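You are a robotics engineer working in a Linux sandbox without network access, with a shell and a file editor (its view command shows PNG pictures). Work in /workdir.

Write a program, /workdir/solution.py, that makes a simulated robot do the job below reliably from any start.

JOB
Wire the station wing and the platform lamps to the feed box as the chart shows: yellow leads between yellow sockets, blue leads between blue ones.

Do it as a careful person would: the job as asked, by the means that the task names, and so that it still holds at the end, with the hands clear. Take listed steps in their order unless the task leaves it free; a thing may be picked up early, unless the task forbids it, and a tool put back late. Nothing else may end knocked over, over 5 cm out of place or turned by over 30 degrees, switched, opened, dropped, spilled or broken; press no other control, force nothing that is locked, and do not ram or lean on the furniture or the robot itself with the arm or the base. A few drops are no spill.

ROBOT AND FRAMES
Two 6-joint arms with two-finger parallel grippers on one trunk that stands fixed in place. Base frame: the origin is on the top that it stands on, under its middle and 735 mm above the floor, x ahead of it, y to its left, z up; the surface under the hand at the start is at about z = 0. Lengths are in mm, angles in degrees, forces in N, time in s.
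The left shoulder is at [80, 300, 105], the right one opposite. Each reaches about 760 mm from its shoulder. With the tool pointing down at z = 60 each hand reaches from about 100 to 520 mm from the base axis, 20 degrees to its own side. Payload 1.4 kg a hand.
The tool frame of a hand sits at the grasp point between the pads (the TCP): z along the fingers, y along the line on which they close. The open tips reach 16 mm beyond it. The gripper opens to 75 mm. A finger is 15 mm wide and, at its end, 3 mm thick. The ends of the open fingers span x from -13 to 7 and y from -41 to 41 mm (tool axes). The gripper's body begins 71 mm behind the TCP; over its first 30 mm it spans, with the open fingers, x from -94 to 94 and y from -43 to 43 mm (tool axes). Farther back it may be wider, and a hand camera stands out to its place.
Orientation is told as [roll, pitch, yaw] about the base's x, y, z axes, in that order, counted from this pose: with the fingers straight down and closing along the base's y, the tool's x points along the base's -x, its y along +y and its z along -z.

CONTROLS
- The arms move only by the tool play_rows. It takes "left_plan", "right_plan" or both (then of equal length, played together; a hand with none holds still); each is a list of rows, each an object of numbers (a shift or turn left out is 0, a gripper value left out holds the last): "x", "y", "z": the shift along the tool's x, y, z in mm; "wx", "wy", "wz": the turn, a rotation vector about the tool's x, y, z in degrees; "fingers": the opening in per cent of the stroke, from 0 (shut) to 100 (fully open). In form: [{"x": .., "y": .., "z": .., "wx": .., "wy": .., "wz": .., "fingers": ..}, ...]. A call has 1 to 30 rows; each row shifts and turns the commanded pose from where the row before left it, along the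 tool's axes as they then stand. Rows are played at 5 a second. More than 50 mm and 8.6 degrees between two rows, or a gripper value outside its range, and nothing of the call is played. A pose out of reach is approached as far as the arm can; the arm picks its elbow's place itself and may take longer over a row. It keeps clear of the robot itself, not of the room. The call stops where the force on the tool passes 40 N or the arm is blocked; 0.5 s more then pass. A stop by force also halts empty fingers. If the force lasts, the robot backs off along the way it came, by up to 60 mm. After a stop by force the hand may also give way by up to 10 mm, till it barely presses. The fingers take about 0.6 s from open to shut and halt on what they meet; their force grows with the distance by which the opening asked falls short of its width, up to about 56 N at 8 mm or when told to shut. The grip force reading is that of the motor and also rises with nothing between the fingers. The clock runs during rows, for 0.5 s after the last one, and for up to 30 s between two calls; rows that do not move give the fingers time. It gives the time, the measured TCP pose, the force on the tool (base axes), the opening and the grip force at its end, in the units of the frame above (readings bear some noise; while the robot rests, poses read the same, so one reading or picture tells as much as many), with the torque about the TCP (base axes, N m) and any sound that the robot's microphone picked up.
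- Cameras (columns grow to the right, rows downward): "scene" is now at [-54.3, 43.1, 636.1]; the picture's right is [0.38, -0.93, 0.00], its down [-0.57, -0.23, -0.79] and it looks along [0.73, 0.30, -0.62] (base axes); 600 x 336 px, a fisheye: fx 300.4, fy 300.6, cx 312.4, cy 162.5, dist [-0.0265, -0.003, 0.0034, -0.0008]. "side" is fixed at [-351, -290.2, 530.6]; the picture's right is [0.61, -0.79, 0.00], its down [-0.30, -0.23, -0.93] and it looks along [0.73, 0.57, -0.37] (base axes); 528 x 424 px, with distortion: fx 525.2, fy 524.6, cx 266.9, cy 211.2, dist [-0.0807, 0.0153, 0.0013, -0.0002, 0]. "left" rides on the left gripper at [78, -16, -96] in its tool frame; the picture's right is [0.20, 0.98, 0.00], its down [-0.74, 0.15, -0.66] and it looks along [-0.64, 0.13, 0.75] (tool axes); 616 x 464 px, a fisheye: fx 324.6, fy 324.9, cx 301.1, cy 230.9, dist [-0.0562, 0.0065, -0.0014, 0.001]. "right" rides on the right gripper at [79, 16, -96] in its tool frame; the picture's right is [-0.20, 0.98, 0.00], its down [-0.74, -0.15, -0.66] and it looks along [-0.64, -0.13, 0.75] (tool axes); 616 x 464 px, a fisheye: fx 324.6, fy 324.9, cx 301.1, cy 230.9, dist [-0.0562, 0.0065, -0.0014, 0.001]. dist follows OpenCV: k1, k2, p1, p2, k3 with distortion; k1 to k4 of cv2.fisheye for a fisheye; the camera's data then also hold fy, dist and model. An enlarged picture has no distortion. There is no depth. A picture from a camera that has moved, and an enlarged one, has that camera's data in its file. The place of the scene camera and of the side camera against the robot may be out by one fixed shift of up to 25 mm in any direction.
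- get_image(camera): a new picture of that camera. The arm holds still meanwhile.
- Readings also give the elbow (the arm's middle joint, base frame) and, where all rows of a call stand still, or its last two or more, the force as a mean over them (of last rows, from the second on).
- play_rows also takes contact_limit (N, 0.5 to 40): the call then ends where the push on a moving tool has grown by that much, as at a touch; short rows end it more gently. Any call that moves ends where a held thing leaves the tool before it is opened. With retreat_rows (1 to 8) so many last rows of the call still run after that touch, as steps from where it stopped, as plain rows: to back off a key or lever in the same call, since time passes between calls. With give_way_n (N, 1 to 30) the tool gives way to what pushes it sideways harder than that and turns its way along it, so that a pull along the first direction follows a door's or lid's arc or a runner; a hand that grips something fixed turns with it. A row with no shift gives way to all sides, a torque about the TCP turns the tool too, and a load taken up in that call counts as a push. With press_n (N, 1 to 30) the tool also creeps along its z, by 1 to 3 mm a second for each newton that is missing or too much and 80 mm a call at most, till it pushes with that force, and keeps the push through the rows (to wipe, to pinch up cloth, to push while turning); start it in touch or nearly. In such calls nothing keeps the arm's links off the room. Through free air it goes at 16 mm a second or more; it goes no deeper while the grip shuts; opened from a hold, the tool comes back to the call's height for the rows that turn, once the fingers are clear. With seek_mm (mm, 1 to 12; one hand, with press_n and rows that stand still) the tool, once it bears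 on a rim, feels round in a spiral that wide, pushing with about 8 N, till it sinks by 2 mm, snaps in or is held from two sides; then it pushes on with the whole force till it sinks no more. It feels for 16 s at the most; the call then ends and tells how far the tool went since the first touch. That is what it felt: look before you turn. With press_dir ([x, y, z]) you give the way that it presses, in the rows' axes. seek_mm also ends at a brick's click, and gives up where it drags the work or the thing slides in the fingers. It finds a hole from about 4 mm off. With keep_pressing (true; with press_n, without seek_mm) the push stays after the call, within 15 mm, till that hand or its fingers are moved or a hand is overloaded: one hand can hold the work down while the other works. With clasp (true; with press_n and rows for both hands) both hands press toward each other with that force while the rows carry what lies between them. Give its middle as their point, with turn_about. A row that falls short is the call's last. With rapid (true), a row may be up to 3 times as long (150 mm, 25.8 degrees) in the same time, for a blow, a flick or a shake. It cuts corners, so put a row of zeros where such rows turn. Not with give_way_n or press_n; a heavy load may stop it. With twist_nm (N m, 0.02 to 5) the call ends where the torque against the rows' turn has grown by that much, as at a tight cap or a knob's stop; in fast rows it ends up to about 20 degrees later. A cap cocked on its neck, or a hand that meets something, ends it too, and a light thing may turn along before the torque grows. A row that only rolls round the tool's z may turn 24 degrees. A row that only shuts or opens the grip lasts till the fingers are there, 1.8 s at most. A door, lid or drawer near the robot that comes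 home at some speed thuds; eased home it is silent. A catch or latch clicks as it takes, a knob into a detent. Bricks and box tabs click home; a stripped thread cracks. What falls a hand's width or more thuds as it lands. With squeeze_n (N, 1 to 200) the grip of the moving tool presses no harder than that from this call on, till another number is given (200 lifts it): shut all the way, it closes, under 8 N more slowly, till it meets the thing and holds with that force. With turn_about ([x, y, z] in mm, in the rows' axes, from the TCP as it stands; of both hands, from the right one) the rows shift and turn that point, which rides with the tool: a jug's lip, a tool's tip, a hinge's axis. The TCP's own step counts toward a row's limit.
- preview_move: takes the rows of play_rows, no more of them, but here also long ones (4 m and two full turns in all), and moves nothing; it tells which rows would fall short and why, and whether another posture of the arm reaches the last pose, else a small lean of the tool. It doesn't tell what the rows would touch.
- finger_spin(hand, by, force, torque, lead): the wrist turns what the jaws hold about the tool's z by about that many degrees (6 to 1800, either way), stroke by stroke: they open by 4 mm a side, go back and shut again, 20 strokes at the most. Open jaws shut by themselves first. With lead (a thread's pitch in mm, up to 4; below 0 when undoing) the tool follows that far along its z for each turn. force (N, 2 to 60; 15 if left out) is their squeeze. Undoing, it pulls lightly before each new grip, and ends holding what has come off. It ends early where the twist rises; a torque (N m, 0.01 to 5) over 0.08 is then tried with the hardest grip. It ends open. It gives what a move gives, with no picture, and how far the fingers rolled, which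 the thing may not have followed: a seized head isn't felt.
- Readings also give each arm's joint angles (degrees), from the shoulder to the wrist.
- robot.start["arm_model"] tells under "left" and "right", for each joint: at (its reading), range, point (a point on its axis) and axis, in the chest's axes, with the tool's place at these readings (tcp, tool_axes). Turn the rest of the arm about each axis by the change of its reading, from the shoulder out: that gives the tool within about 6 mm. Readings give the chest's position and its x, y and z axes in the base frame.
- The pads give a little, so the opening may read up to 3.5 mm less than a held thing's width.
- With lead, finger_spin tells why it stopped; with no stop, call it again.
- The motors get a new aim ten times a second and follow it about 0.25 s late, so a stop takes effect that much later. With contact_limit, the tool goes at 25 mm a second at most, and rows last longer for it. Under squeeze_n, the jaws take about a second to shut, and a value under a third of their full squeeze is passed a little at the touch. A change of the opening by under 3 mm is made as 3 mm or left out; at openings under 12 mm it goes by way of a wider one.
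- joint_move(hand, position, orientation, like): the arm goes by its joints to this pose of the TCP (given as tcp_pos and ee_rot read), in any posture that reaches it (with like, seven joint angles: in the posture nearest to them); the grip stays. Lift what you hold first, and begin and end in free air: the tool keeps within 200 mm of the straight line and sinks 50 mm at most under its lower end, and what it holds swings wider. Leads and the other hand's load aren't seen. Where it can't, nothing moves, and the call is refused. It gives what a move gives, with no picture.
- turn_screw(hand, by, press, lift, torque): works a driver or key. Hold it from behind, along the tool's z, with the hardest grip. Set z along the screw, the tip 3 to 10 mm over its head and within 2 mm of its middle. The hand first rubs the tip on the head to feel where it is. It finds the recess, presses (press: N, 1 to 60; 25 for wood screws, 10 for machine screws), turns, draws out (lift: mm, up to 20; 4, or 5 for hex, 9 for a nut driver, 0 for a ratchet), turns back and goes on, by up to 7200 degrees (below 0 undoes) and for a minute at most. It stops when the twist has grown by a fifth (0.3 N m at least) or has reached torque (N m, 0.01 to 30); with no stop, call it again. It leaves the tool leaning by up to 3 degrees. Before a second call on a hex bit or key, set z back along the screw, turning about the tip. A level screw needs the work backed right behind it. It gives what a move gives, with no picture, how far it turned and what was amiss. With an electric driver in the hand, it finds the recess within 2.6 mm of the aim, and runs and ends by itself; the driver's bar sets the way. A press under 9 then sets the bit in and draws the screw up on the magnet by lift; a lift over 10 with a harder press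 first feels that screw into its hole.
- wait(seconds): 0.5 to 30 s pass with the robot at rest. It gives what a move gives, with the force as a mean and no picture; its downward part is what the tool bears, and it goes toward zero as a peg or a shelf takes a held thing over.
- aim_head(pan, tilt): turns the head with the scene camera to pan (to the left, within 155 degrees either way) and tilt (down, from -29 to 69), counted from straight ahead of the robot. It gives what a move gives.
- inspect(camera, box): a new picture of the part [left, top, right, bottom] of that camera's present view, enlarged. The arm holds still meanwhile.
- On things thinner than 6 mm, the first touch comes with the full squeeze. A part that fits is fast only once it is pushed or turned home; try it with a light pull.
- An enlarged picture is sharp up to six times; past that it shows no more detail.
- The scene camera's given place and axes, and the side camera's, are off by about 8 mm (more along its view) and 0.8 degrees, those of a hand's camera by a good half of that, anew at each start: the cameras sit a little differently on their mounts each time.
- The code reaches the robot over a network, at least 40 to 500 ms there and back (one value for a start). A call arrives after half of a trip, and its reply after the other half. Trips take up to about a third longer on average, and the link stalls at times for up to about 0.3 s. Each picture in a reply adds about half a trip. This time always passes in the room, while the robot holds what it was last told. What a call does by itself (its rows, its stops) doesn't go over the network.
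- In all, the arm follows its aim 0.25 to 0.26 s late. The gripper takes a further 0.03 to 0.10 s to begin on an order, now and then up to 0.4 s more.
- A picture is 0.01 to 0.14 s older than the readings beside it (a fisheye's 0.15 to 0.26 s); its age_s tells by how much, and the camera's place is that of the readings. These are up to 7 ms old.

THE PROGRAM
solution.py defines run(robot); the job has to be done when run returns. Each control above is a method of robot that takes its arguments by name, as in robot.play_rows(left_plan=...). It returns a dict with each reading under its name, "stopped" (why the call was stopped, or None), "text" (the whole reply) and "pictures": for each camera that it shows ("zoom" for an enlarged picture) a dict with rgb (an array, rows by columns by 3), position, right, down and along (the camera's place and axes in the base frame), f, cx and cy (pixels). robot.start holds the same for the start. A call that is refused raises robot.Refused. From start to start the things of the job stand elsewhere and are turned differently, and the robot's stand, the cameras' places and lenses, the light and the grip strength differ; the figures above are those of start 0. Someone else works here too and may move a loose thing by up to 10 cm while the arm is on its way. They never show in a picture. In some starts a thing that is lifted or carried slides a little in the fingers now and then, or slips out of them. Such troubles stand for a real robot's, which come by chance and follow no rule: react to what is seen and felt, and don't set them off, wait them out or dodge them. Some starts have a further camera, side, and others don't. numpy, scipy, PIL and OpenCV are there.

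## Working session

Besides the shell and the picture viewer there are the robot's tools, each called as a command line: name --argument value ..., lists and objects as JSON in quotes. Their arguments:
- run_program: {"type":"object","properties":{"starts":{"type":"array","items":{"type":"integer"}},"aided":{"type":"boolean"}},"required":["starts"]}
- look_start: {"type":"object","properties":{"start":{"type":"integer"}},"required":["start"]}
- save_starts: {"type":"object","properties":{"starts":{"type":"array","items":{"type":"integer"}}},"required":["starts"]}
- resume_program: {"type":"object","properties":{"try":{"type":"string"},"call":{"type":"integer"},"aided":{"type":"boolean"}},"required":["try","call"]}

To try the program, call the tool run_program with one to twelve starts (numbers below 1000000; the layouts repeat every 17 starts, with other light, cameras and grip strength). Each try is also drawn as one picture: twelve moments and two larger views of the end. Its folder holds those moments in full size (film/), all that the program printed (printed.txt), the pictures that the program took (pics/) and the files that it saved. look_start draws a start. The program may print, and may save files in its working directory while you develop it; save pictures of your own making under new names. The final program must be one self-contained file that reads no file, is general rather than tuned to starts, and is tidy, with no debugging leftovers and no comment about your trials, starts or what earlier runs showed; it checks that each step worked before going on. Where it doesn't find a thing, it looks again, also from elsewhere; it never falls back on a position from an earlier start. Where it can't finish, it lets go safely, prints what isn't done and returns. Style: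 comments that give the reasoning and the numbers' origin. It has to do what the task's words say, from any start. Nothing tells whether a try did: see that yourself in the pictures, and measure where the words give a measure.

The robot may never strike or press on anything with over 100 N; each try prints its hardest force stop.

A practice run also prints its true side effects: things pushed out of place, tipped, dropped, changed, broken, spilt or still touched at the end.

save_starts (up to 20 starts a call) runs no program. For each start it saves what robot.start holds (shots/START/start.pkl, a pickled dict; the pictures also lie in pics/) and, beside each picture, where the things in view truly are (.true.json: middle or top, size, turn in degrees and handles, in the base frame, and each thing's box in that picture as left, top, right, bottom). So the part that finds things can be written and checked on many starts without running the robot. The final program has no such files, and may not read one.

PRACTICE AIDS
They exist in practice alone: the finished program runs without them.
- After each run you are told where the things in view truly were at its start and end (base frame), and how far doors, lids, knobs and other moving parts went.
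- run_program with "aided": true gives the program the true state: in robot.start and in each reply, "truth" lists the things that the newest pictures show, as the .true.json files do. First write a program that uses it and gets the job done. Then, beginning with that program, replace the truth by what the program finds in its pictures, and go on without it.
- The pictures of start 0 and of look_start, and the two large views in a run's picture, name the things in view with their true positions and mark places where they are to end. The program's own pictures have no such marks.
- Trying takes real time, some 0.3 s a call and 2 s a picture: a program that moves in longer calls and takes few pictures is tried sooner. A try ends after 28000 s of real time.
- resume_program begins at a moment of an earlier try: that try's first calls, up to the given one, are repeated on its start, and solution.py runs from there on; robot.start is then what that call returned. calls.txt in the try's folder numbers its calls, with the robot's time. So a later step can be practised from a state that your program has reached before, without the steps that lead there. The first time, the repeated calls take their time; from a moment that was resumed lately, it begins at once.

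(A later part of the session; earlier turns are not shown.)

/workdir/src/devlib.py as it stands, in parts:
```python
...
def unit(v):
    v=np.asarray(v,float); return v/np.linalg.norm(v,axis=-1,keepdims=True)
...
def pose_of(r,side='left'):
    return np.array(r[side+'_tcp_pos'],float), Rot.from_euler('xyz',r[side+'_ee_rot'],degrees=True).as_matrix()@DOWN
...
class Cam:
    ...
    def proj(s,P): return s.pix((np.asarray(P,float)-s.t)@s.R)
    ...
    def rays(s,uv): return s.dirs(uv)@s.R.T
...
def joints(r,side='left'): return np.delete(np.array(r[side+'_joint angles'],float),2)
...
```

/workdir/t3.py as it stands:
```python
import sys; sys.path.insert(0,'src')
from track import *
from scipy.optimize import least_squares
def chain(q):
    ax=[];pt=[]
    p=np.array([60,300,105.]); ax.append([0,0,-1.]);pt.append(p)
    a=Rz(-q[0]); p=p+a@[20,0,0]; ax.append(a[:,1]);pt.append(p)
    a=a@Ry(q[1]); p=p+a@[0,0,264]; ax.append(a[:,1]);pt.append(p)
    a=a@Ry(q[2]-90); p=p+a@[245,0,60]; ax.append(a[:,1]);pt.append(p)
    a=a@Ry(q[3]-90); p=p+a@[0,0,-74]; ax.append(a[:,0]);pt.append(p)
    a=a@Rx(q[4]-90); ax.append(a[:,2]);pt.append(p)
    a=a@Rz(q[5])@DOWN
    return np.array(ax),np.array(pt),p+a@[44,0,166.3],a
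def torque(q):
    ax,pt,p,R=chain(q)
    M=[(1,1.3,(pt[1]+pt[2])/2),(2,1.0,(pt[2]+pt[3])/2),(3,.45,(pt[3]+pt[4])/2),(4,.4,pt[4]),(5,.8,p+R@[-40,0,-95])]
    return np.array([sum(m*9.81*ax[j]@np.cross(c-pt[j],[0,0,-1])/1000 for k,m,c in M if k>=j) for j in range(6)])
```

```bash
cd /workdir
cat > t5.py <<'EOF'
from t3 import *
for s in (0,7):
    o,zz,bt,bR=pickle.load(open(f'runs/006_start{s}/out.pkl','rb'))
    E=[];T=[];G=[];D=[];prev=None
    for r,z,qc in o:
        q=ik(*pose_of(r)); ax,pt,p,R=chain(q)
        F=np.array(r['left_contact_force']);M=np.array(r['left_ft_torque'])
        T.append([ax[j]@(np.cross(p-pt[j],F)/1000+M) for j in range(6)]); E.append(qc-q); G.append(torque(q))
        D.append(np.zeros(6) if prev is None else qc-prev); prev=qc
    E,T,G,D=map(np.array,(E,T,G,D))
    for j in range(6):
        A=np.c_[np.radians(E[:,j]),np.ones(len(E))]; c=np.linalg.lstsq(A,T[:,j],rcond=None)[0]
        up=D[:,j]>3; dn=D[:,j]<-3
        print(s,'J',j+1,'K',c,'res',(A@c-T[:,j]).std().round(3),' lag up',E[up,j].mean().round(2),E[up,j].std().round(2),'down',E[dn,j].mean().round(2),E[dn,j].std().round(2),'n',up.sum(),dn.sum())
    print(np.abs(np.array([ik(*pose_of(r))-joints(r) for r,z,q in o])).max(0), z.keys())
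EOF
python3 t5.py
```

```text
0 J 1 K [-17.83  -0.03] res 0.297  lag up 0.48 0.16 down -0.41 0.08 n 18 18
0 J 2 K [11.35  0.12] res 0.381  lag up 1.04 0.25 down -1.68 0.3 n 19 14
0 J 3 K [-45.53   0.27] res 0.53  lag up 1.3 0.25 down -1.07 0.39 n 16 16
0 J 4 K [12.57  0.21] res 0.691  lag up 1.43 0.28 down -1.95 0.5 n 15 16
0 J 5 K [-0.38  0.03] res 0.121  lag up 1.52 0.24 down -1.51 0.23 n 16 18
0 J 6 K [-1.38 -0.01] res 0.104  lag up 1.18 0.2 down -1.06 0.2 n 15 18
[0.07 0.4  0.82 0.47 0.1  0.12] dict_keys(['stopped', 'text', 'taken', 'truth', 'pictures'])
7 J 1 K [-13.19  -0.03] res 0.287  lag up 0.44 0.15 down -0.41 0.18 n 13 18
7 J 2 K [8.17 0.02] res 0.302  lag up 0.96 0.19 down -1.39 0.39 n 19 15
7 J 3 K [-45.49   0.04] res 0.325  lag up 0.99 0.23 down -1.21 0.3 n 15 16
7 J 4 K [6.12 0.11] res 0.576  lag up 1.61 0.29 down -1.7 0.37 n 14 14
7 J 5 K [ 0.14 -0.03] res 0.127  lag up 1.41 0.19 down -1.52 0.29 n 15 16
7 J 6 K [-1.69  0.02] res 0.096  lag up 1.18 0.32 down -1.02 0.29 n 14 19
[0.09 0.1  0.23 0.17 0.11 0.12] dict_keys(['stopped', 'text', 'taken', 'truth', 'pictures'])
```

```bash
cd /workdir
cat > t6.py <<'EOF'
import sys; sys.path.insert(0,'src')
from devlib import *
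from scipy.optimize import least_squares
def tip(c,guess,rad):
    g=cv2.GaussianBlur(c.rgb.astype(np.float32).max(2),(0,0),.8); H,W=g.shape
    yy,xx=np.mgrid[:H,:W]; near=np.hypot(xx-guess[0],yy-guess[1])<rad
    lo=np.percentile(g[near],8); hi=np.percentile(g[near],70); m=(g<(lo+hi)/2)&near
    m=cv2.morphologyEx(m.astype(np.uint8),cv2.MORPH_OPEN,np.ones((2,2) if rad<60 else (9,9)))
    n,l,st,_=cv2.connectedComponentsWithStats(m); k=1+st[1:,4].argmax(); y,x=np.nonzero(l==k)
    s=y-.2*x; e=s<s.min()+rad/28; u=x[e].mean(); return np.array([u,s.min()+.2*u-.5])
out=[]
for i in range(17):
    s=pickle.load(open(f'shots/{i}/start.pkl','rb')); c=Cam(s['pictures']['left']); p,R=pose_of(s)
    d=[R.T@c.rays(tip(c,c.proj(p+R@[7,y,5]),30)) for y in (-39,39)]; t=R.T@(c.t-p)
    r=least_squares(lambda x:np.r_[unit(x+[0,-38.8,0]-t)-d[0],unit(x+[0,38.8,0]-t)-d[1]],[7,0,5.]); out.append(np.r_[r.x,np.abs(r.fun).max()*130])
out=np.array(out); print(out.T); print(np.median(out,0))
for s in (0,7):
    o,zz,bt,bR=pickle.load(open(f'runs/006_start{s}/out.pkl','rb')); r0=o[-1][0]; p,R=pose_of(r0); cs=[Cam(z['pictures']['zoom']) for z in zz]
    g={0:[(235,172),(672-462,208),(1168-924,156)],7:[(220,628-462),(676-462,666-462),(1164-924,612-462)]}[s]
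    d=[R.T@c.rays(tip(c,np.array(u)*4/3,80)) for c,u in zip(cs,g)]; t=R.T@(cs[0].t-p)
    r=least_squares(lambda x:np.r_[unit(x+[0,-38.8,0]-t)-d[0],unit(x+[0,38.8,0]-t)-d[1],unit(x-t)-d[2]],[7,0,5.]); print(s,r.x,r.fun*130)
EOF
python3 t6.py
```

```text
[[ 13.35   5.49   8.08  17.02  13.88   6.94  16.99   8.02   7.03   7.78  14.86  15.82   6.48  23.38  10.41  15.65  -0.35]
 [ -7.67   1.35  -4.01  -4.7   -0.31   5.09  -6.12  -2.51  -5.94   5.17  -5.62   2.94  -2.12  -4.42  -8.45  -5.16  -0.51]
 [  1.33  19.46  15.77   6.02   6.5   18.64   1.83  13.78   8.77  14.86   3.92   3.75  16.2  -13.42  11.35   4.14  26.96]
 [  2.41   0.19   0.12   0.58   0.05   0.     0.91   4.25   0.13   0.05   2.64   0.47   0.03   0.38   0.12   2.23   1.89]]
[10.41 -4.01  8.77  0.38]
0 [ 1.78 -1.14 13.15] [-0.1   0.05 -0.06  0.03  0.06 -0.01  0.07 -0.11  0.07]
7 [ 6.45 -1.02  8.54] [-0.33 -0.13 -0.26  0.11 -0.14  0.15  0.23  0.26  0.12]
```

```bash
cd /workdir
cat > src/p1_geometry.py <<'EOF'
import cv2
import numpy as np
from scipy.ndimage import gaussian_filter1d


# ---------------------------------------------------------------- geometry
# Lengths are in mm and angles in degrees; a pose is a 4 x 4 matrix.

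EX, EY, EZ = np.eye(3)
DOWN = np.diag([-1.0, 1.0, -1.0])  # the tool's axes at roll = pitch = yaw = 0


def unit(v):
    v = np.asarray(v, float)
    return v / np.maximum(np.linalg.norm(v, axis=-1, keepdims=True), 1e-12)


def turn(vector):
    """The rotation matrix of a rotation vector."""
    return cv2.Rodrigues(np.radians(np.asarray(vector, float)))[0]


def turn_of(matrix):
    """The rotation vector of a rotation matrix (of less than half a turn)."""
    m = matrix[:3, :3]
    sine = np.array([m[2, 1] - m[1, 2], m[0, 2] - m[2, 0], m[1, 0] - m[0, 1]]) / 2
    return unit(sine) * np.degrees(np.arctan2(np.linalg.norm(sine), (np.trace(m) - 1) / 2))


def pose(axes=np.eye(3), place=(0, 0, 0)):
    out = np.eye(4)
    out[:3, :3], out[:3, 3] = axes, place
    return out


def inverse(p):
    return pose(p[:3, :3].T, -p[:3, :3].T @ p[:3, 3])


def apply(p, points):
    return np.asarray(points, float) @ p[:3, :3].T + p[:3, 3]


def shifted(p, by):
    return pose(p[:3, :3], p[:3, 3] + by)


def nudged(p, by):
    """The pose turned about its own origin by by[:3] and shifted by by[3:]."""
    return pose(turn(by[:3]) @ p[:3, :3], p[:3, 3] + by[3:])


def difference(a, b):
    """What nudges pose b onto pose a."""
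    return np.r_[turn_of(a[:3, :3] @ b[:3, :3].T), a[:3, 3] - b[:3, 3]]


def heading_of(v):
    return np.degrees(np.arctan2(v[1], v[0]))


def towards(heading):
    return np.array([np.cos(np.radians(heading)), np.sin(np.radians(heading)), 0.0])


def wrapped(angle):
    return (angle + 180) % 360 - 180


def jacobian(function, x, step=1e-3):
    value = function(x)
    return value, np.stack([(function(x + d * step) - value) / step for d in np.eye(len(x))], -1)


class Picture:
    """A picture with its lens. `read` is the camera's pose as the robot reports it."""

    def __init__(self, data):
        self.rgb = data["rgb"].astype(np.float32)
        self.size = np.array(self.rgb.shape[1::-1])
        u, _, v = np.linalg.svd(np.array([data["right"], data["down"], data["along"]], float).T)
        self.read = pose(u @ v, data["position"])
        self.focal = np.array([data["f"], data.get("fy", data["f"])])
        self.centre = np.array([data["cx"], data["cy"]])
        self.fisheye = data["dist"] if data.get("model") == "fisheye" else None

    def _stretch(self, angle):
        k, a2 = self.fisheye, angle * angle
        return 1 + a2 * (k[0] + a2 * (k[1] + a2 * (k[2] + a2 * k[3])))

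    def pixels(self, camera, points):
        """Where the points appear if the camera has this pose."""
        p = (np.asarray(points, float) - camera[:3, 3]) @ camera[:3, :3]
        if self.fisheye is None:
            scale = 1 / np.maximum(p[..., 2], 1e-3)
        else:
            radius = np.hypot(p[..., 0], p[..., 1]) + 1e-9
            angle = np.arctan2(radius, p[..., 2])
            scale = angle * self._stretch(angle) / radius
        return p[..., :2] * scale[..., None] * self.focal + self.centre

    def rays(self, camera, pixels):
        p = (np.asarray(pixels, float) - self.centre) / self.focal
        if self.fisheye is None:
            local = unit(np.concatenate([p, np.ones_like(p[..., :1])], -1))
        else:
            angle = bent = np.linalg.norm(p, axis=-1, keepdims=True)
            for _ in range(8):
                angle = bent / self._stretch(angle)
            local = np.concatenate([unit(p) * np.sin(angle), np.cos(angle)], -1)
        return local @ camera[:3, :3].T

    def shows(self, pixels, border=3):
        return ((pixels > border) & (pixels < self.size - 1 - border)).all(-1)

    def sample(self, pixels, image=None):
        """The colours at a two-dimensional array of pixel places."""
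        grid = np.clip(pixels, -10, 10000).astype(np.float32)
        return cv2.remap(self.rgb if image is None else image, grid[..., 0], grid[..., 1],
                         cv2.INTER_LINEAR, borderMode=cv2.BORDER_REPLICATE)

    def box(self, camera, points, least=50):
        """The part of this picture around the points, as `inspect` wants it."""
        p = self.pixels(camera, points).reshape(-1, 2)
        half = np.minimum(np.maximum((p.max(0) - p.min(0)) / 2, least), self.size / 2)
        middle = np.clip((p.max(0) + p.min(0)) / 2, half, self.size - half)
        return [int(v) for v in np.r_[middle - half, middle + half]]
EOF
cat > src/p2_board.py <<'EOF'


# ---------------------------------------------------------------- the board
# All work is planned in the board's frame: x to the board's back, y to its left, z up,
# the origin on the table under the middle of the feed box's socket strip.
# The sizes were measured on enlarged pictures of the board.

PITCH, RING, TOP, DECK = 33.5, 8.3, 40.0, 8.0
FRONT, BACK, EDGE, END = -19.5, 25.7, -24.0, 305.0
STRIP, SMALL = 114.0, 37.5
PAIRS = {"STATION WING": 212.0, "LAMPS": 77.0, "TRACK": 0.0, "WING": -77.0, "PLATFORM": -212.0}
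RED, GREEN, BLUE = np.eye(3)


def socket_place(pair, colour):
    """In each pair the yellow (+) socket is the left one."""
    return np.array([0, PAIRS[pair] + (PITCH if colour == "yellow" else -PITCH) / 2, TOP])


def socket_boxes():
    return [((FRONT, PAIRS[pair] - half, DECK), (BACK, PAIRS[pair] + half, TOP))
            for pair, half in (("STATION WING", SMALL), ("TRACK", STRIP), ("PLATFORM", SMALL))]


def solids():
    return np.array(socket_boxes() + [
        ((28, -59, 8), (101, 59, 50)),      # the feed box's case
        ((43, 182, 8), (123, 291, 110)),    # the station
        ((48, -299, 8), (105, -129, 19)),   # the platform
    ], float)


class Edges:
    """Points on a thing's edges, each with the edge's direction, the direction that leads
    out of the thing, and the mix of colour channels that rises on the way out."""

    def __init__(self, rows):
        self.points, self.along, self.out, self.mix = np.array(rows, float).reshape(-1, 4, 3).transpose(1, 0, 2)

    def part(self, keep):
        return Edges(np.stack([self.points, self.along, self.out, self.mix], 1)[keep])

    def in_picture(self, picture, camera):
        """The edge points' pixels and the outward normals there."""
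        at = picture.pixels(camera, self.points)
        along = picture.pixels(camera, self.points + 0.05 * self.along) - at
        normal = unit(along[:, ::-1] * [-1, 1])
        out = picture.pixels(camera, self.points + 0.05 * self.out) - at
        return at, normal * np.sign((out * normal).sum(1))[:, None]

    def find(self, picture, camera, reach):
        """Looks across each edge, up to `reach` pixels, for the step in colour that belongs to it.
        Gives the steps' pixels, the normals, which points are in view and which have a step."""
        at, normal = self.in_picture(picture, camera)
        steps = np.arange(-reach - 3, reach + 4)
        line = at[:, None] + normal[:, None] * steps[:, None]
        aside = (normal[:, ::-1] * [-1.5, 1.5])[:, None]
        colours = sum(picture.sample(line + k * aside) for k in (-1, 0, 1)) / 3
        slope = gaussian_filter1d((colours * self.mix[:, None]).sum(-1), 1.0, axis=1, order=1)[:, 2:-2]
        before, here, after = slope[:, :-2], slope[:, 1:-1], slope[:, 2:]
        steps = steps[3:-3]
        # The cameras' grain makes slopes of up to about 2 levels a pixel. Near steps are preferred.
        merit = np.where((here >= before) & (here > after) & (here > 2.5),
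                         np.sqrt(np.abs(here)) / (1 + (steps / (0.6 * reach)) ** 2), 0)
        best = np.arange(len(at)), merit.argmax(1)
        bend = np.minimum(before[best] - 2 * here[best] + after[best], -1e-6)
        offset = steps[best[1]] + np.clip((before[best] - after[best]) / (2 * bend), -1, 1)
        in_view = picture.shows(at)
        return at + normal * offset[:, None], normal, in_view, in_view & (merit[best] > 0)


def edge_line(a, b, out, mix, count):
    a, b = np.array(a, float), np.array(b, float)
    return [(a + (b - a) * s, unit(b - a), out, mix) for s in np.linspace(0.08, 0.92, count)]


def board_edges(eye):
    """The edges of the white boxes, the socket rings and the board that can be seen from `eye`.
    White has more blue than anything around it, but a blue ring stands out in red."""
    rows = edge_line((EDGE, -END, 0), (EDGE, END, 0), -EZ, BLUE, 60)
    for (x0, y0, z0), (x1, y1, z1) in socket_boxes():
        count = int(8 + (y1 - y0) / 7)
        for x, z, out in ((x0, z1, -EX), (x1, z1, EX), (x0, z0, -EZ)):
            rows += edge_line((x, y0, z), (x, y1, z), out, -BLUE, count)
        for y, out in ((y0, -EY), (y1, EY)):
            rows += edge_line((x0, y, z1), (x1, y, z1), out, -BLUE, 8)
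            if out[1] * (eye[1] - y) > 0:
                rows += edge_line((x0, y, z0), (x1, y, z0), -EZ, -BLUE, 6)
                rows += edge_line((x1, y, z0), (x1, y, z1), EX, -BLUE, 6)
            else:
                rows += edge_line((x0, y, z0), (x0, y, z1), out, -BLUE, 8)
    for pair in PAIRS:
        for colour, mix in (("yellow", BLUE), ("blue", RED)):
            rows += [(socket_place(pair, colour) + RING * towards(a), towards(a + 90), towards(a), mix)
                     for a in np.arange(0, 360, 22.5)]
    edges = Edges(rows)
    return edges.part(~hidden(edges.points, eye))


def hidden(points, eye):
    """Which points have one of the board's solids between them and the eye."""
    sight = eye - points + 1e-9
    blocks = solids()
    a, b = (blocks[:, None, 0] + 0.4 - points) / sight, (blocks[:, None, 1] - 0.4 - points) / sight
    enter, leave = np.minimum(a, b).max(-1), np.maximum(a, b).min(-1)
    return ((leave > enter) & (leave > 0) & (enter < 1)).any(0)


def fit_edges(pictures, edges_from, camera_at, spread, reaches):
    """Finds the parameters x, near 0 within `spread`, at which a thing's edges lie on the pictures'.
    camera_at(x) is the camera's pose in the thing's frame; edges_from(eye) gives the edges.
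    Gives x, the information that the pictures hold on x, and the share and number of edges that fit."""
    x, prior = np.zeros(len(spread)), np.diag(1 / np.square(spread, dtype=float))
    for reach in reaches:
        camera = camera_at(x)
        edges = edges_from(camera[:3, 3])
        matches, in_view = [], 0
        for picture in pictures:
            found, normal, seen, good = edges.find(picture, camera, reach)
            matches.append((picture, edges.points[good], found[good], normal[good]))
            in_view += seen.sum()

        def misses(x):
            camera = camera_at(x)
            return np.concatenate([((p.pixels(camera, points) - found) * normal).sum(1)
                                   for p, points, found, normal in matches])

        scale = max(reach / 4, 0.5)
        for power in (1, 1, 2, 2):
            miss, slope = jacobian(misses, x)
            # Wrong matches lose their weight. Neighbours err alike, so four count as one.
            weight = (1 + (miss / scale) ** 2) ** -power / (4 * scale ** 2)
            information = slope.T @ (slope * weight[:, None])
            x = x - np.linalg.solve(information + prior, slope.T @ (weight * miss) + prior @ x)
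    fitting = (np.abs(misses(x)) < 1.2).sum()
    return x, information, fitting / max(in_view, 1), fitting


def sweep_camera(picture, camera, span):
    """Turns the camera by up to `span` to where the board's edges lie best on the picture's."""
    edges = board_edges(camera[:3, 3])
    at, normal = edges.in_picture(picture, camera)
    near = picture.shows(at, -40)
    at, normal, mix = at[near], normal[near], edges.mix[near]
    soft = cv2.GaussianBlur(picture.rgb, (0, 0), 2)
    slopes = np.pad(np.stack([cv2.Sobel(soft, -1, 1, 0), cv2.Sobel(soft, -1, 0, 1)], 2) / 8,
                    ((1, 1), (1, 1), (0, 0), (0, 0)))
    weights = (normal[:, :, None] * mix[:, None]).astype(np.float32)
    rays = picture.rays(np.eye(4), at)
    best = (-1, camera)
    for roll in np.arange(-4.5, 4.6, 1.5):
        for pan in np.arange(-span, span + 0.1, 0.6):
            turns = np.array([turn((tilt, pan, roll)) for tilt in np.arange(-span, span + 0.1, 0.6)])
            place = np.clip(np.round(picture.pixels(np.eye(4), rays @ turns)).astype(int) + 1, 0, picture.size + 1)
            score = np.clip((slopes[place[..., 1], place[..., 0]] * weights).sum((2, 3)), 0, 6).sum(1)
            if score.max() > best[0]:
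                best = (score.max(), camera @ pose(turns[score.argmax()]))
    return best[1]


def track_board(pictures, camera, reaches=(12, 8, 5, 3, 3)):
    """The pose of a camera that is roughly at `camera`, from its pictures of the board."""
    x, information, share, count = fit_edges(pictures, board_edges, lambda x: nudged(camera, x),
                                             (3, 3, 3, 15, 15, 15), reaches)
    return nudged(camera, x), information, share, count
EOF
cat > src/p3_arm.py <<'EOF'


# ---------------------------------------------------------------- the left arm
# The links' sizes are those of robot.start["arm_model"], turned to right angles.

ARM_FOOT = np.array([60.0, 300.0, 105.0])
JOINT_RANGE = np.array([[-148, 173], [-88, 118], [2, 175], [-88, 88], [2, 178], [-118, 118]], float)
WRIST_TO_TCP = np.array([44.0, 0.0, 166.3])
# Friction makes each joint stop this far short of its command, going up and going down.
LAG_UP = np.array([0.42, 0.95, 1.05, 1.4, 1.4, 1.1])
LAG_DOWN = np.array([0.40, 1.35, 1.05, 1.6, 1.4, 1.0])


def chain(q):
    """The joints' axes, a point on each, and the tool's pose, in the base frame."""
    links = (((0, 0, 0), -EZ, 0), ((20, 0, 0), EY, 0), ((0, 0, 264), EY, 90),
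             ((245, 0, 60), EY, 90), ((0, 0, -74), EX, 90), ((0, 0, 0), EZ, 0))
    axes, points, frame, place = [], [], np.eye(3), ARM_FOOT
    for angle, (offset, axis, zero) in zip(q, links):
        place = place + frame @ offset
        frame = frame @ turn(axis * (angle - zero))
        axes.append(frame @ axis)
        points.append(place)
    return np.array(axes), np.array(points), pose(frame @ DOWN, place + frame @ DOWN @ WRIST_TO_TCP)


def tool_at(q):
    return chain(q)[2]


def joints_for(tool):
    """The joint angles for a tool pose in the base frame, elbow up; None beyond the arm's reach."""
    wrist = apply(tool, -WRIST_TO_TCP) - ARM_FOOT
    swing = heading_of(wrist)
    m = turn(-swing * EZ) @ tool[:3, :3] @ DOWN
    pitch, yaw, roll = np.arctan2(m[0, 2], m[2, 2]), np.arcsin(np.clip(-m[1, 2], -1, 1)), np.arctan2(m[1, 0], m[1, 1])
    out, up = np.hypot(wrist[0], wrist[1]) - 20 + 74 * np.sin(pitch), wrist[2] + 74 * np.cos(pitch)
    upper, fore, span = 264.0, np.hypot(245, 60), np.hypot(out, up)
    if not 20 < span < upper + fore:
        return None
    elbow = np.pi - np.arccos((upper ** 2 + fore ** 2 - span ** 2) / (2 * upper * fore)) + np.arctan2(60, 245)
    shoulder = np.arctan2(out, up) - np.arccos((upper ** 2 + span ** 2 - fore ** 2) / (2 * upper * span))
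    return np.r_[-swing, np.degrees([shoulder, elbow, pitch + np.pi - shoulder - elbow, yaw + np.pi / 2, roll])]


def joint_room(q):
    """How far the tightest joint is from its end; the stretched elbow (14 degrees) counts as one."""
    return -99 if q is None else min((q - JOINT_RANGE[:, 0]).min(), (JOINT_RANGE[:, 1] - q).min(), (q[2] - 14) / 4)


def weight_torques(q):
    """Roughly the torque (N m) that the arm's weight puts on each joint; only its shape matters."""
    axes, points, tool = chain(q)
    middles = np.array([(points[1] + points[2]) / 2, (points[2] + points[3]) / 2, (points[3] + points[4]) / 2,
                        points[4], apply(tool, (-40, 0, -95))])
    weights = np.array([13.0, 10.0, 4.5, 4.0, 8.0]) * np.triu(np.ones((6, 5)), -1)
    levers = (weights @ middles - weights.sum(1)[:, None] * points) / 1000
    return axes[:, 1] * levers[:, 0] - axes[:, 0] * levers[:, 1]


class Calibration:
    """Where the hand truly is for given readings: a Kalman filter, fed with the hand camera's
    views of the board. Its state holds each joint's zero error, sag under weight and play,
    the error of the camera's mount and the board's place."""

    ZERO, SAG, PLAY, MOUNT, BOARD = slice(0, 6), slice(6, 12), slice(12, 18), slice(18, 24), slice(24, 28)

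    def __init__(self, mount, board):
        self.mount_read, self.board_seen = mount, board
        self.x = np.zeros(28)
        self.x[self.PLAY] = (0.2, 0.05, 0.1, 0.3, 0.3, 0.3)
        self.covariance = np.diag(np.square([1, 1, 1.5, 3, 2.5, 2.5,
                                             1e-3, 0.1, 0.1, 0.5, 0.5, 1e-3,
                                             0.1, 0.08, 0.08, 0.15, 0.15, 0.15,
                                             0.4, 0.4, 0.4, 4, 4, 4,
                                             15, 15, 1.5, 1.5]))

    def mount(self, x=None):
        return nudged(self.mount_read, (self.x if x is None else x)[self.MOUNT])

    def board(self, x=None):
        """The board's pose in the base frame."""
        b = (self.x if x is None else x)[self.BOARD]
        return nudged(self.board_seen, np.r_[0, 0, b[3], b[:3]])

    def errors(self, q, drive, x=None):
        """True minus read joint angles. `drive` is -1 to 1: which way each motor last pulled."""
        x = self.x if x is None else x
        return x[self.ZERO] + x[self.SAG] * weight_torques(q) - x[self.PLAY] * drive

    def tool(self, q, drive, x=None):
        return inverse(self.board(x)) @ tool_at(q + self.errors(q, drive, x))

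    def joints(self, tool, drive=0.0):
        """The readings at which the tool truly has this pose in the board's frame."""
        q = joints_for(self.board() @ tool)
        return None if q is None else q - self.errors(q, drive)

    def learn(self, miss_at, noise, gate=np.inf):
        """Takes in a measurement; miss_at(x) is how far it is from what the state x predicts."""
        x = self.x
        for _ in range(2):
            miss, slope = jacobian(miss_at, x)
            miss = miss + slope @ (self.x - x)
            spread = slope @ self.covariance @ slope.T + noise
            gain = self.covariance @ slope.T @ np.linalg.inv(spread)
            x = self.x - gain @ miss
        surprise = np.sqrt(miss @ np.linalg.solve(spread, miss))
        if surprise < gate:
            self.x, self.covariance = x, self.covariance - gain @ slope @ self.covariance
        return surprise


def read_tool(reply):
    roll, pitch, yaw = reply["left_ee_rot"]
    return pose(turn(yaw * EZ) @ turn(pitch * EY) @ turn(roll * EX) @ DOWN, reply["left_tcp_pos"])


class Arm:
    """Moves the left arm by its joints, making up for their friction."""

    def __init__(self, robot):
        self.robot = robot
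        self.note(robot.start)
        self.command = self.q.copy()

    def note(self, reply):
        self.reply = reply
        self.q = joints_for(read_tool(reply))
        if self.q is None:
            self.q = np.delete(np.array(reply["left_joint angles"], float), 2)
        self.width = reply["left_gripper_width"]
        return reply

    @property
    def drive(self):
        lag = self.command - self.q
        return np.clip(lag / np.where(lag > 0, LAG_UP, LAG_DOWN), -1, 1)

    def play(self, commands, rest=1, **options):
        """Plays these joint commands, one row each, and `rest` rows that stand still."""
        rows, last = [], tool_at(self.command)
        for q in commands:
            target = tool_at(q)
            step = inverse(last) @ target
            # Well inside the limits of a row, 50 mm and 8.6 degrees.
            parts = int(max(np.linalg.norm(step[:3, 3]) / 48, np.linalg.norm(turn_of(step)) / 8.4)) + 1
            for k in range(parts):
                shift = turn(turn_of(step) * k / parts).T @ step[:3, 3]
                rows.append(dict(zip(("x", "y", "z", "wx", "wy", "wz"),
                                     (np.r_[shift, turn_of(step)] / parts).tolist())))
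            last, self.command = target, q
        rows += [{"x": 0}] * rest
        for k in range(0, len(rows), 30):
            if self.note(self.robot.play_rows(left_plan=rows[k:k + 30], **options))["stopped"]:
                return False
        return True

    def follow(self, path, **options):
        """Leads the readings along a path of joint angles: each joint that is to move is commanded
        ahead by its lag, the others keep their command."""
        commands, last, lead = [], self.q, self.command - self.q
        for q in path:
            step = q - last
            moving = np.abs(step) > 0.07
            ahead = np.where(step > 0, np.maximum(lead, 0.85 * LAG_UP), np.minimum(lead, -0.85 * LAG_DOWN))
            lead = np.where(moving, np.clip(ahead, -1.5 * LAG_DOWN, 1.5 * LAG_UP), lead)
            last = np.where(moving, q, last)
            commands.append(np.clip(last + lead, JOINT_RANGE[:, 0] + 0.3, JOINT_RANGE[:, 1] - 0.3))
        return self.play(commands, **options)

    def grip(self, width, **options):
        self.note(self.robot.play_rows(left_plan=[{"fingers": min(width / 0.75, 100)}], **options))
        return self.width
EOF
cat > build.py <<'EOF'
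import sys,glob
parts=sorted(glob.glob('/workdir/src/p[0-9]_*.py'))
src=''.join(open(p).read() for p in parts)
open('/workdir/core.py','w').write(src)
for extra in sys.argv[1:]: src+='\n\n'+open(extra).read()
open('/workdir/solution.py','w').write(src)
EOF
cat > src/x_common.py <<'EOF'
import pickle
np.set_printoptions(precision=2,suppress=True,linewidth=200)
LOG=open('log.txt','w')
def say(*a): print(*a,file=LOG,flush=True)
EOF
cat > src/x1.py <<'EOF'
def run(robot):
    arm=Arm(robot); wide=Picture(robot.start['pictures']['left'])
    cal=Calibration(inverse(read_tool(robot.start))@wide.read,pose(turn(1.3*EZ),(410.5,82.8,0)))
    keep={}
    def now(): return cal.tool(arm.q,arm.drive)
    def line(T,mm=25,**kw):
        A=now(); d=difference(T,A); n=int(max(np.linalg.norm(d[3:])/mm,np.linalg.norm(d[:3])/7))+1
        q0=arm.q; drive=np.sign(cal.joints(T)-q0)
        arm.follow([cal.joints(nudged(A,d*k/n),drive) for k in range(1,n+1)],**kw)
        say('line t',arm.reply['t'],difference(now(),T),arm.reply['left_contact_force'],arm.reply['stopped'])
    def fine(T,n=3):
        for k in range(n):
            d=difference(T,now())
            if np.linalg.norm(d[3:])<.6 and np.linalg.norm(d[:3])<.5: break
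            want=cal.joints(T,arm.drive)-arm.q; drive=np.where(np.abs(want)>.15,np.sign(want),arm.drive)
            arm.follow([np.where(np.abs(want)>.15,cal.joints(T,drive),arm.q)])
            say('  fine',difference(now(),T),'lag',arm.command-arm.q)
    def swing(T):
        q=cal.joints(T); assert joint_room(q)>1,q
        n=int(max(np.abs(q-arm.q).max()/6,np.linalg.norm(difference(T,now())[3:])/40))+1
        arm.follow([arm.q+(q-arm.q)*k/n for k in range(1,n+1)]); say('swing t',arm.reply['t'],difference(now(),T))
    def look(span=0,tag=None):
        r=robot.get_image(camera='left'); p=Picture(r['pictures']['left']); q,dr=arm.q,arm.drive
        c0=now()@cal.mount(); c=sweep_camera(p,c0,span) if span else c0
        c,info,share,count=track_board([p],c,(12,12,8,5,3,3))
        s=None
        if share>.6 and count>60:
            noise=np.linalg.inv(info+np.eye(6)*1e-3)+np.diag(np.square([.15,.15,.15,.5,.5,.5]))
            s=cal.learn(lambda x:difference(cal.tool(q,dr,x)@cal.mount(x),c),noise,8)
        say('look',tag,difference(c,c0),round(share,2),count,s,'after',difference(c,now()@cal.mount()))
        if tag: keep[tag]=(r['pictures']['left'],c,now(),cal.mount())
        return c
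    def zoom(tag,pts,least=50):
        c=now()@cal.mount(); r=robot.inspect(camera='left',box=wide.box(c,pts,least)); keep[tag]=(r['pictures']['zoom'],c,now(),cal.mount()); return r
    def hand(az,tilt,place,point=(0,0,0)):
        R=turn(az*EZ)@turn(tilt*EY)@DOWN; return pose(R,np.array(place,float)-R@point)
    line(nudged(now(),np.r_[0,-20,0,-70,0,40]))
    for i,T in enumerate([hand(-10,-20,(-100,100,130)),hand(-10,-55,(-70,190,120)),hand(-130,30,(-120,60,110)),hand(-25,-55,(-60,-150,120)),hand(60,30,(-120,-50,110))]):
        swing(T); look(9 if i==0 else 4)
    say('cal',cal.x)
    # the mount's shift as measured on the fingertips
    cal.learn(lambda x:x[21:24]-np.array([-.45,1.0,4.5]),np.eye(3)*.1); look()
    B=inverse(cal.board()); P=apply(B,(230,40,5.6)); h=56-heading_of(cal.board()[:3,0]); G=np.array([-2.8,0,9.6])
    C=P+towards(h)*-4.5
    swing(hand(h+180,33,C+[0,0,45],G)); arm.grip(30); look(tag='hover45'); zoom('hover45z',[C,C+[0,0,40]],70)
    T=hand(h+180,33,C+[0,0,14],G); line(T); fine(T); look(tag='hover14'); zoom('hover14z',[C],55)
    T=hand(h+180,33,C,G); line(T,4); fine(T); look(tag='down'); zoom('downz',[C],55)
    say('grip',arm.grip(0),arm.reply['left_grasp_force'],arm.reply['left_contact_force']); zoom('closedz',[C],55); say(difference(now(),T))
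    line(shifted(T,(0,0,60)),15); r=zoom('liftz',[apply(now(),G)],55); say(arm.width,[t for t in r['truth'] if t['name']=='blue plug'])
    line(shifted(T,(0,0,130)))
    S=socket_place('WING','blue')
    swing(hand(-15,-57,S+[-40,0,95],G)); look(tag='pre')
    for dz in (55,36):
        T=hand(-15,-57,S+[0,0,dz],G); line(T,15); fine(T); look(tag=f'ins{dz}'); r=zoom(f'ins{dz}z',[S,S+[0,0,dz+15]],55); zoom(f'ins{dz}w',[S,S+[0,0,dz]],110)
        say(arm.width,[t for t in r['truth'] if t['name']=='blue plug'], 'socket',apply(cal.board(),S))
    say('cal',cal.x)
    pickle.dump((keep,cal.x,cal.covariance,arm.command),open('out.pkl','wb'))
EOF
python3 build.py src/x_common.py src/x1.py && python3 -c "
from core import *
q=np.array([20,30,80,10,40,70.]); print(joints_for(tool_at(q)),weight_torques(q))
import t3; print(t3.torque(q))"
```

```text
[20. 30. 80. 10. 40. 70.] [ 0.         10.95236416  6.59636416  1.2053273   0.22814024 -0.03023357]
[ 0.   10.74  6.47  1.18  0.22 -0.03]
```

run_program --starts '[7]' --aided true

```text
start 7: the program ran to its end; ended at 63 s after 49 calls; force stops 0; side effects: blue lead b is still touched; blue lead is still touched; picture: runs/007_start7/film.png
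truly, at the start (base frame, mm): yellow lead middle [250.0, 306.0, 2.0]; yellow plug middle [179.0, 169.0, 6.0], turned 160.0 degrees; yellow plug middle [216.0, 156.0, 6.0], turned 160.0 degrees; yellow lead middle [338.0, -89.0, 2.0]; yellow plug middle [299.0, 50.0, 6.0], turned -153.0 degrees; yellow plug middle [335.0, 69.0, 6.0], turned -153.0 degrees; blue lead middle [341.0, 318.0, 2.0]; blue plug middle [287.0, 173.0, 6.0], turned 167.0 degrees; blue plug middle [326.0, 164.0, 6.0], turned 167.0 degrees; blue lead middle [128.0, -75.0, 2.0]; blue plug middle [197.0, 63.0, 6.0], turned 146.0 degrees; blue plug middle [230.0, 40.0, 6.0], turned 146.0 degrees; wiring chart middle [635.0, 29.0, 133.0], turned -90.0 degrees; scatter jar middle [703.0, 265.0, 396.0], turned -102.0 degrees; scatter jar middle [703.0, 371.0, 396.0], turned -93.0 degrees; scatter jar middle [703.0, 159.0, 396.0], turned -75.0 degrees
truly, at the end (base frame, mm): yellow lead middle [250.0, 306.0, 2.0]; yellow plug middle [179.0, 169.0, 6.0], turned 160.0 degrees; yellow plug middle [216.0, 156.0, 6.0], turned 160.0 degrees; yellow lead middle [338.0, -89.0, 2.0]; yellow plug middle [299.0, 50.0, 6.0], turned -153.0 degrees; yellow plug middle [335.0, 69.0, 6.0], turned -153.0 degrees; blue lead middle [341.0, 318.0, 2.0]; blue plug middle [287.0, 173.0, 6.0], turned 167.0 degrees; blue plug middle [326.0, 164.0, 6.0], turned 167.0 degrees; blue lead middle [324.0, -89.0, 39.0]; blue plug middle [191.0, 63.0, 6.0], turned -150.0 degrees; blue plug middle [411.0, -15.0, 62.0], turned -107.0 degrees; wiring chart middle [635.0, 29.0, 133.0], turned -90.0 degrees; scatter jar middle [703.0, -135.0, 396.0], turned -102.0 degrees; scatter jar middle [703.0, -29.0, 396.0], turned -93.0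 degrees; scatter jar middle [703.0, 77.0, 396.0], turned -84.0 degrees
```

```bash
cd /workdir && cut -c1-420 runs/007_start7/log.txt
```

```text
line t 1.6 [ 0.32 -0.27  0.2  -2.65  1.27  2.4 ] [2.3, -0.2, 1.2] None
swing t 3.4 [-0.33 -0.15 -0.34  1.1  -0.25  0.95]
look None [-1.88 -2.75  0.47 -4.77 -3.88 -7.17] 0.95 527 1.6049887837454972 after [-0.01 -0.1  -0.   -0.26  0.03 -0.4 ]
swing t 6.2 [ 0.07  0.21  0.17 -2.52 -0.42  0.94]
look None [ 0.88 -0.45  0.06 -2.67  0.64  1.23] 0.96 419 1.273482419898922 after [ 0.03 -0.01 -0.01 -0.08 -0.08  0.05]
swing t 12.1 [-0.5  -0.23  0.52  0.7   1.08 -1.84]
look None [-0.19 -0.31 -0.01  2.34 -2.22 -0.58] 0.93 393 1.0679999994643652 after [-0.01 -0.13 -0.02 -0.21  0.13 -0.48]
swing t 16.7 [0.67 0.26 0.02 0.49 3.79 0.48]
look None [ 0.03 -0.54 -0.36 -0.44  3.62  0.04] 0.96 304 2.824387746115699 after [-0.04 -0.44 -0.31 -0.55  1.35 -0.91]
swing t 22.4 [ 0.15 -0.57 -0.51 -0.2   0.17 -1.63]
look None [-0.18  0.06  0.26 -2.06  1.08  0.63] 0.65 287 2.1104522096685017 after [ 0.01 -0.12  0.12 -0.8   0.45  0.03]
cal [-0.38 -0.85  1.28 -4.17 -0.93 -1.02  0.    0.04  0.01  0.08 -0.23 -0.    0.18  0.02  0.18  0.3   0.26  0.28 -0.02  0.06 -0.03  0.01  2.96  1.3  10.9  -0.12 -0.41 -1.2 ]
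look None [-0.07  0.23  0.16  0.07  1.06  0.93] 0.64 284 1.7884230125303069 after [-0.04  0.11  0.09 -0.03  0.73  0.53]
swing t 32.1 [-0.59  0.08  0.48 -1.21  0.06 -1.64]
look hover45 [ 0.54 -0.52  0.14 -0.8   1.14 -0.72] 0.96 309 3.0742989457942147 after [ 0.23 -0.52  0.09 -1.06  0.6  -1.31]
line t 34.8 [ 1.66  0.28  0.27 -1.43  9.18  1.67] [-0.4, -0.5, 3.6] None
  fine [ 0.86  0.36 -0.12 -1.64  5.18  1.32] lag [ 0.34  1.95 -1.87 -2.72 -1.15 -0.76]
  fine [-0.59 -0.02 -0.13 -0.32 -1.42  0.84] lag [ 0.3   1.79 -1.65 -2.08 -1.15 -0.8 ]
  fine [-0.54 -0.07 -0.32 -0.01 -1.95  0.44] lag [ 0.27  1.67 -1.59  1.57 -1.24 -0.69]
look hover14 [ 0.   -0.45  0.15 -0.51  1.52 -2.05] 0.95 260 2.302298016711679 after [-0.   -0.49  0.1  -0.57  0.96 -1.83]
line t 39.9 [ 0.39 -3.34 -0.91  7.64  0.77  8.55] [1.0, -0.4, 1.9] None
  fine [ 1.35 -1.7  -1.34  5.49  2.96  4.45] lag [-0.29  1.62 -1.38 -2.01 -4.22 -0.47]
  fine [ 1.09 -1.34 -0.75  5.47  2.9   4.24] lag [-0.09  1.56 -1.57 -2.57 -3.94  1.27]
  fine [ 0.38 -0.93 -0.1   2.99  1.34  4.15] lag [ 0.52  1.68 -1.46 -2.99 -3.11  1.1 ]
look down [-0.55 -1.06 -0.02 -0.05  0.52 -1.95] 0.94 247 3.4736018732002 after [-0.24 -0.83 -0.03 -0.24  0.57 -1.68]
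grip 11.2 52.7 [0.9, 4.3, 3.7]
[ 0.01 -0.54  0.5  -0.14  1.01  3.42]
line t 46.3 [-2.84  0.29  0.65  0.46 -8.15 -9.9 ] [-0.6, -0.8, -1.4] None
11.2 [{'name': 'blue plug', 'centre': [287.0, 173.0, 6.0], 'size': [13.0, 11.0, 49.0], 'yaw': 167.0, 'tilt': 90, 'foot_top_z': [0.0, 11.0]}, {'name': 'blue plug', 'centre': [326.0, 164.0, 6.0], 'size': [13.0, 11.0, 49.0], 'yaw': 167.0, 'tilt': 90, 'foot_top_z': [0.0, 11.0]}, {'name': 'blue plug', 'centre': [197.0, 63.0, 6.0], 'size': [13.0, 11.0, 49.0], 'yaw': 146.0, 'tilt': 90, 'foot_top_z': [0.0, 11.0]}, {'name': '
line t 48.1 [-17.29  -4.54   0.43  13.64 -59.9  -26.16] [0.8, -0.5, -1.7] None
swing t 53.7 [ 0.58  0.17 -0.37 -2.83 -0.11 -1.08]
look pre [ 0.28 -0.41 -0.35 -2.64  1.1  -2.95] 0.96 351 3.8899293812491322 after [ 0.12 -0.52 -0.2  -1.74  0.86 -1.64]
line t 55.6 [ 0.14 -0.12 -0.11 -0.87  2.82  1.54] [-0.4, -1.3, 0.9] None
  fine [-0.01  0.51  0.07 -1.07  2.09 -3.98] lag [-0.39  1.45 -1.54 -1.49 -0.94  0.74]
  fine [ 0.09 -0.35 -0.29  0.16 -0.08 -0.06] lag [ 0.36  1.51 -1.91  1.84  1.24 -0.48]
look ins55 [ 0.15 -0.55 -0.08 -1.58  1.25 -1.34] 0.95 318 3.162450519781793 after [ 0.05 -0.51 -0.07 -0.91  0.56 -0.88]
11.2 [{'name': 'blue plug', 'centre': [287.0, 173.0, 6.0], 'size': [13.0, 11.0, 49.0], 'yaw': 167.0, 'tilt': 90, 'foot_top_z': [0.0, 11.0]}, {'name': 'blue plug', 'centre': [326.0, 164.0, 6.0], 'size': [13.0, 11.0, 49.0], 'yaw': 167.0, 'tilt': 90, 'foot_top_z': [0.0, 11.0]}, {'name': 'blue plug', 'centre': [191.0, 64.0, 6.0], 'size': [13.0, 11.0, 49.0], 'yaw': -154.0, 'tilt': 90, 'foot_top_z': [-3.0, 14.0]}, {'name':
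line t 59.3 [ 0.84  0.42 -0.19 -1.18  1.76 -1.1 ] [-2.3, 1.4, 4.2] None
  fine [ 0.75  0.34 -0.17 -1.1   1.68 -1.18] lag [-0.33  1.46  1.17 -3.14 -1.18  1.6 ]
  fine [ 0.48  0.12  0.01 -1.07  1.48 -1.57] lag [-0.38  1.47  0.88 -2.61 -1.33  1.75]
  fine [ 0.53  0.42 -0.03 -1.82  2.02 -3.05] lag [-0.34  1.44 -1.23 -2.76 -1.34  1.64]
look ins36 [-0.19 -0.66 -0.14 -0.04 -0.14 -0.29] 0.91 322 2.8289922207849827 after [-0.12 -0.53 -0.12 -0.07  0.   -0.33]
11.2 [{'name': 'blue plug', 'centre': [287.0, 173.0, 6.0], 'size': [13.0, 11.0, 49.0], 'yaw': 167.0, 'tilt': 90, 'foot_top_z': [0.0, 11.0]}, {'name': 'blue plug', 'centre': [326.0, 164.0, 6.0], 'size': [13.0, 11.0, 49.0], 'yaw': 167.0, 'tilt': 90, 'foot_top_z': [0.0, 11.0]}, {'name': 'blue plug', 'centre': [191.0, 63.0, 6.0], 'size': [13.0, 11.0, 49.0], 'yaw': -150.0, 'tilt': 90, 'foot_top_z': [-3.0, 14.0]}, {'name':
cal [-0.26 -1.35  1.56 -4.44 -0.75 -1.64  0.    0.09  0.03  0.46 -0.4  -0.    0.18  0.08  0.12  0.15  0.28  0.19  0.19 -0.05 -0.74 -0.24  1.19  3.99 11.06 -0.91 -2.98 -1.19]
```

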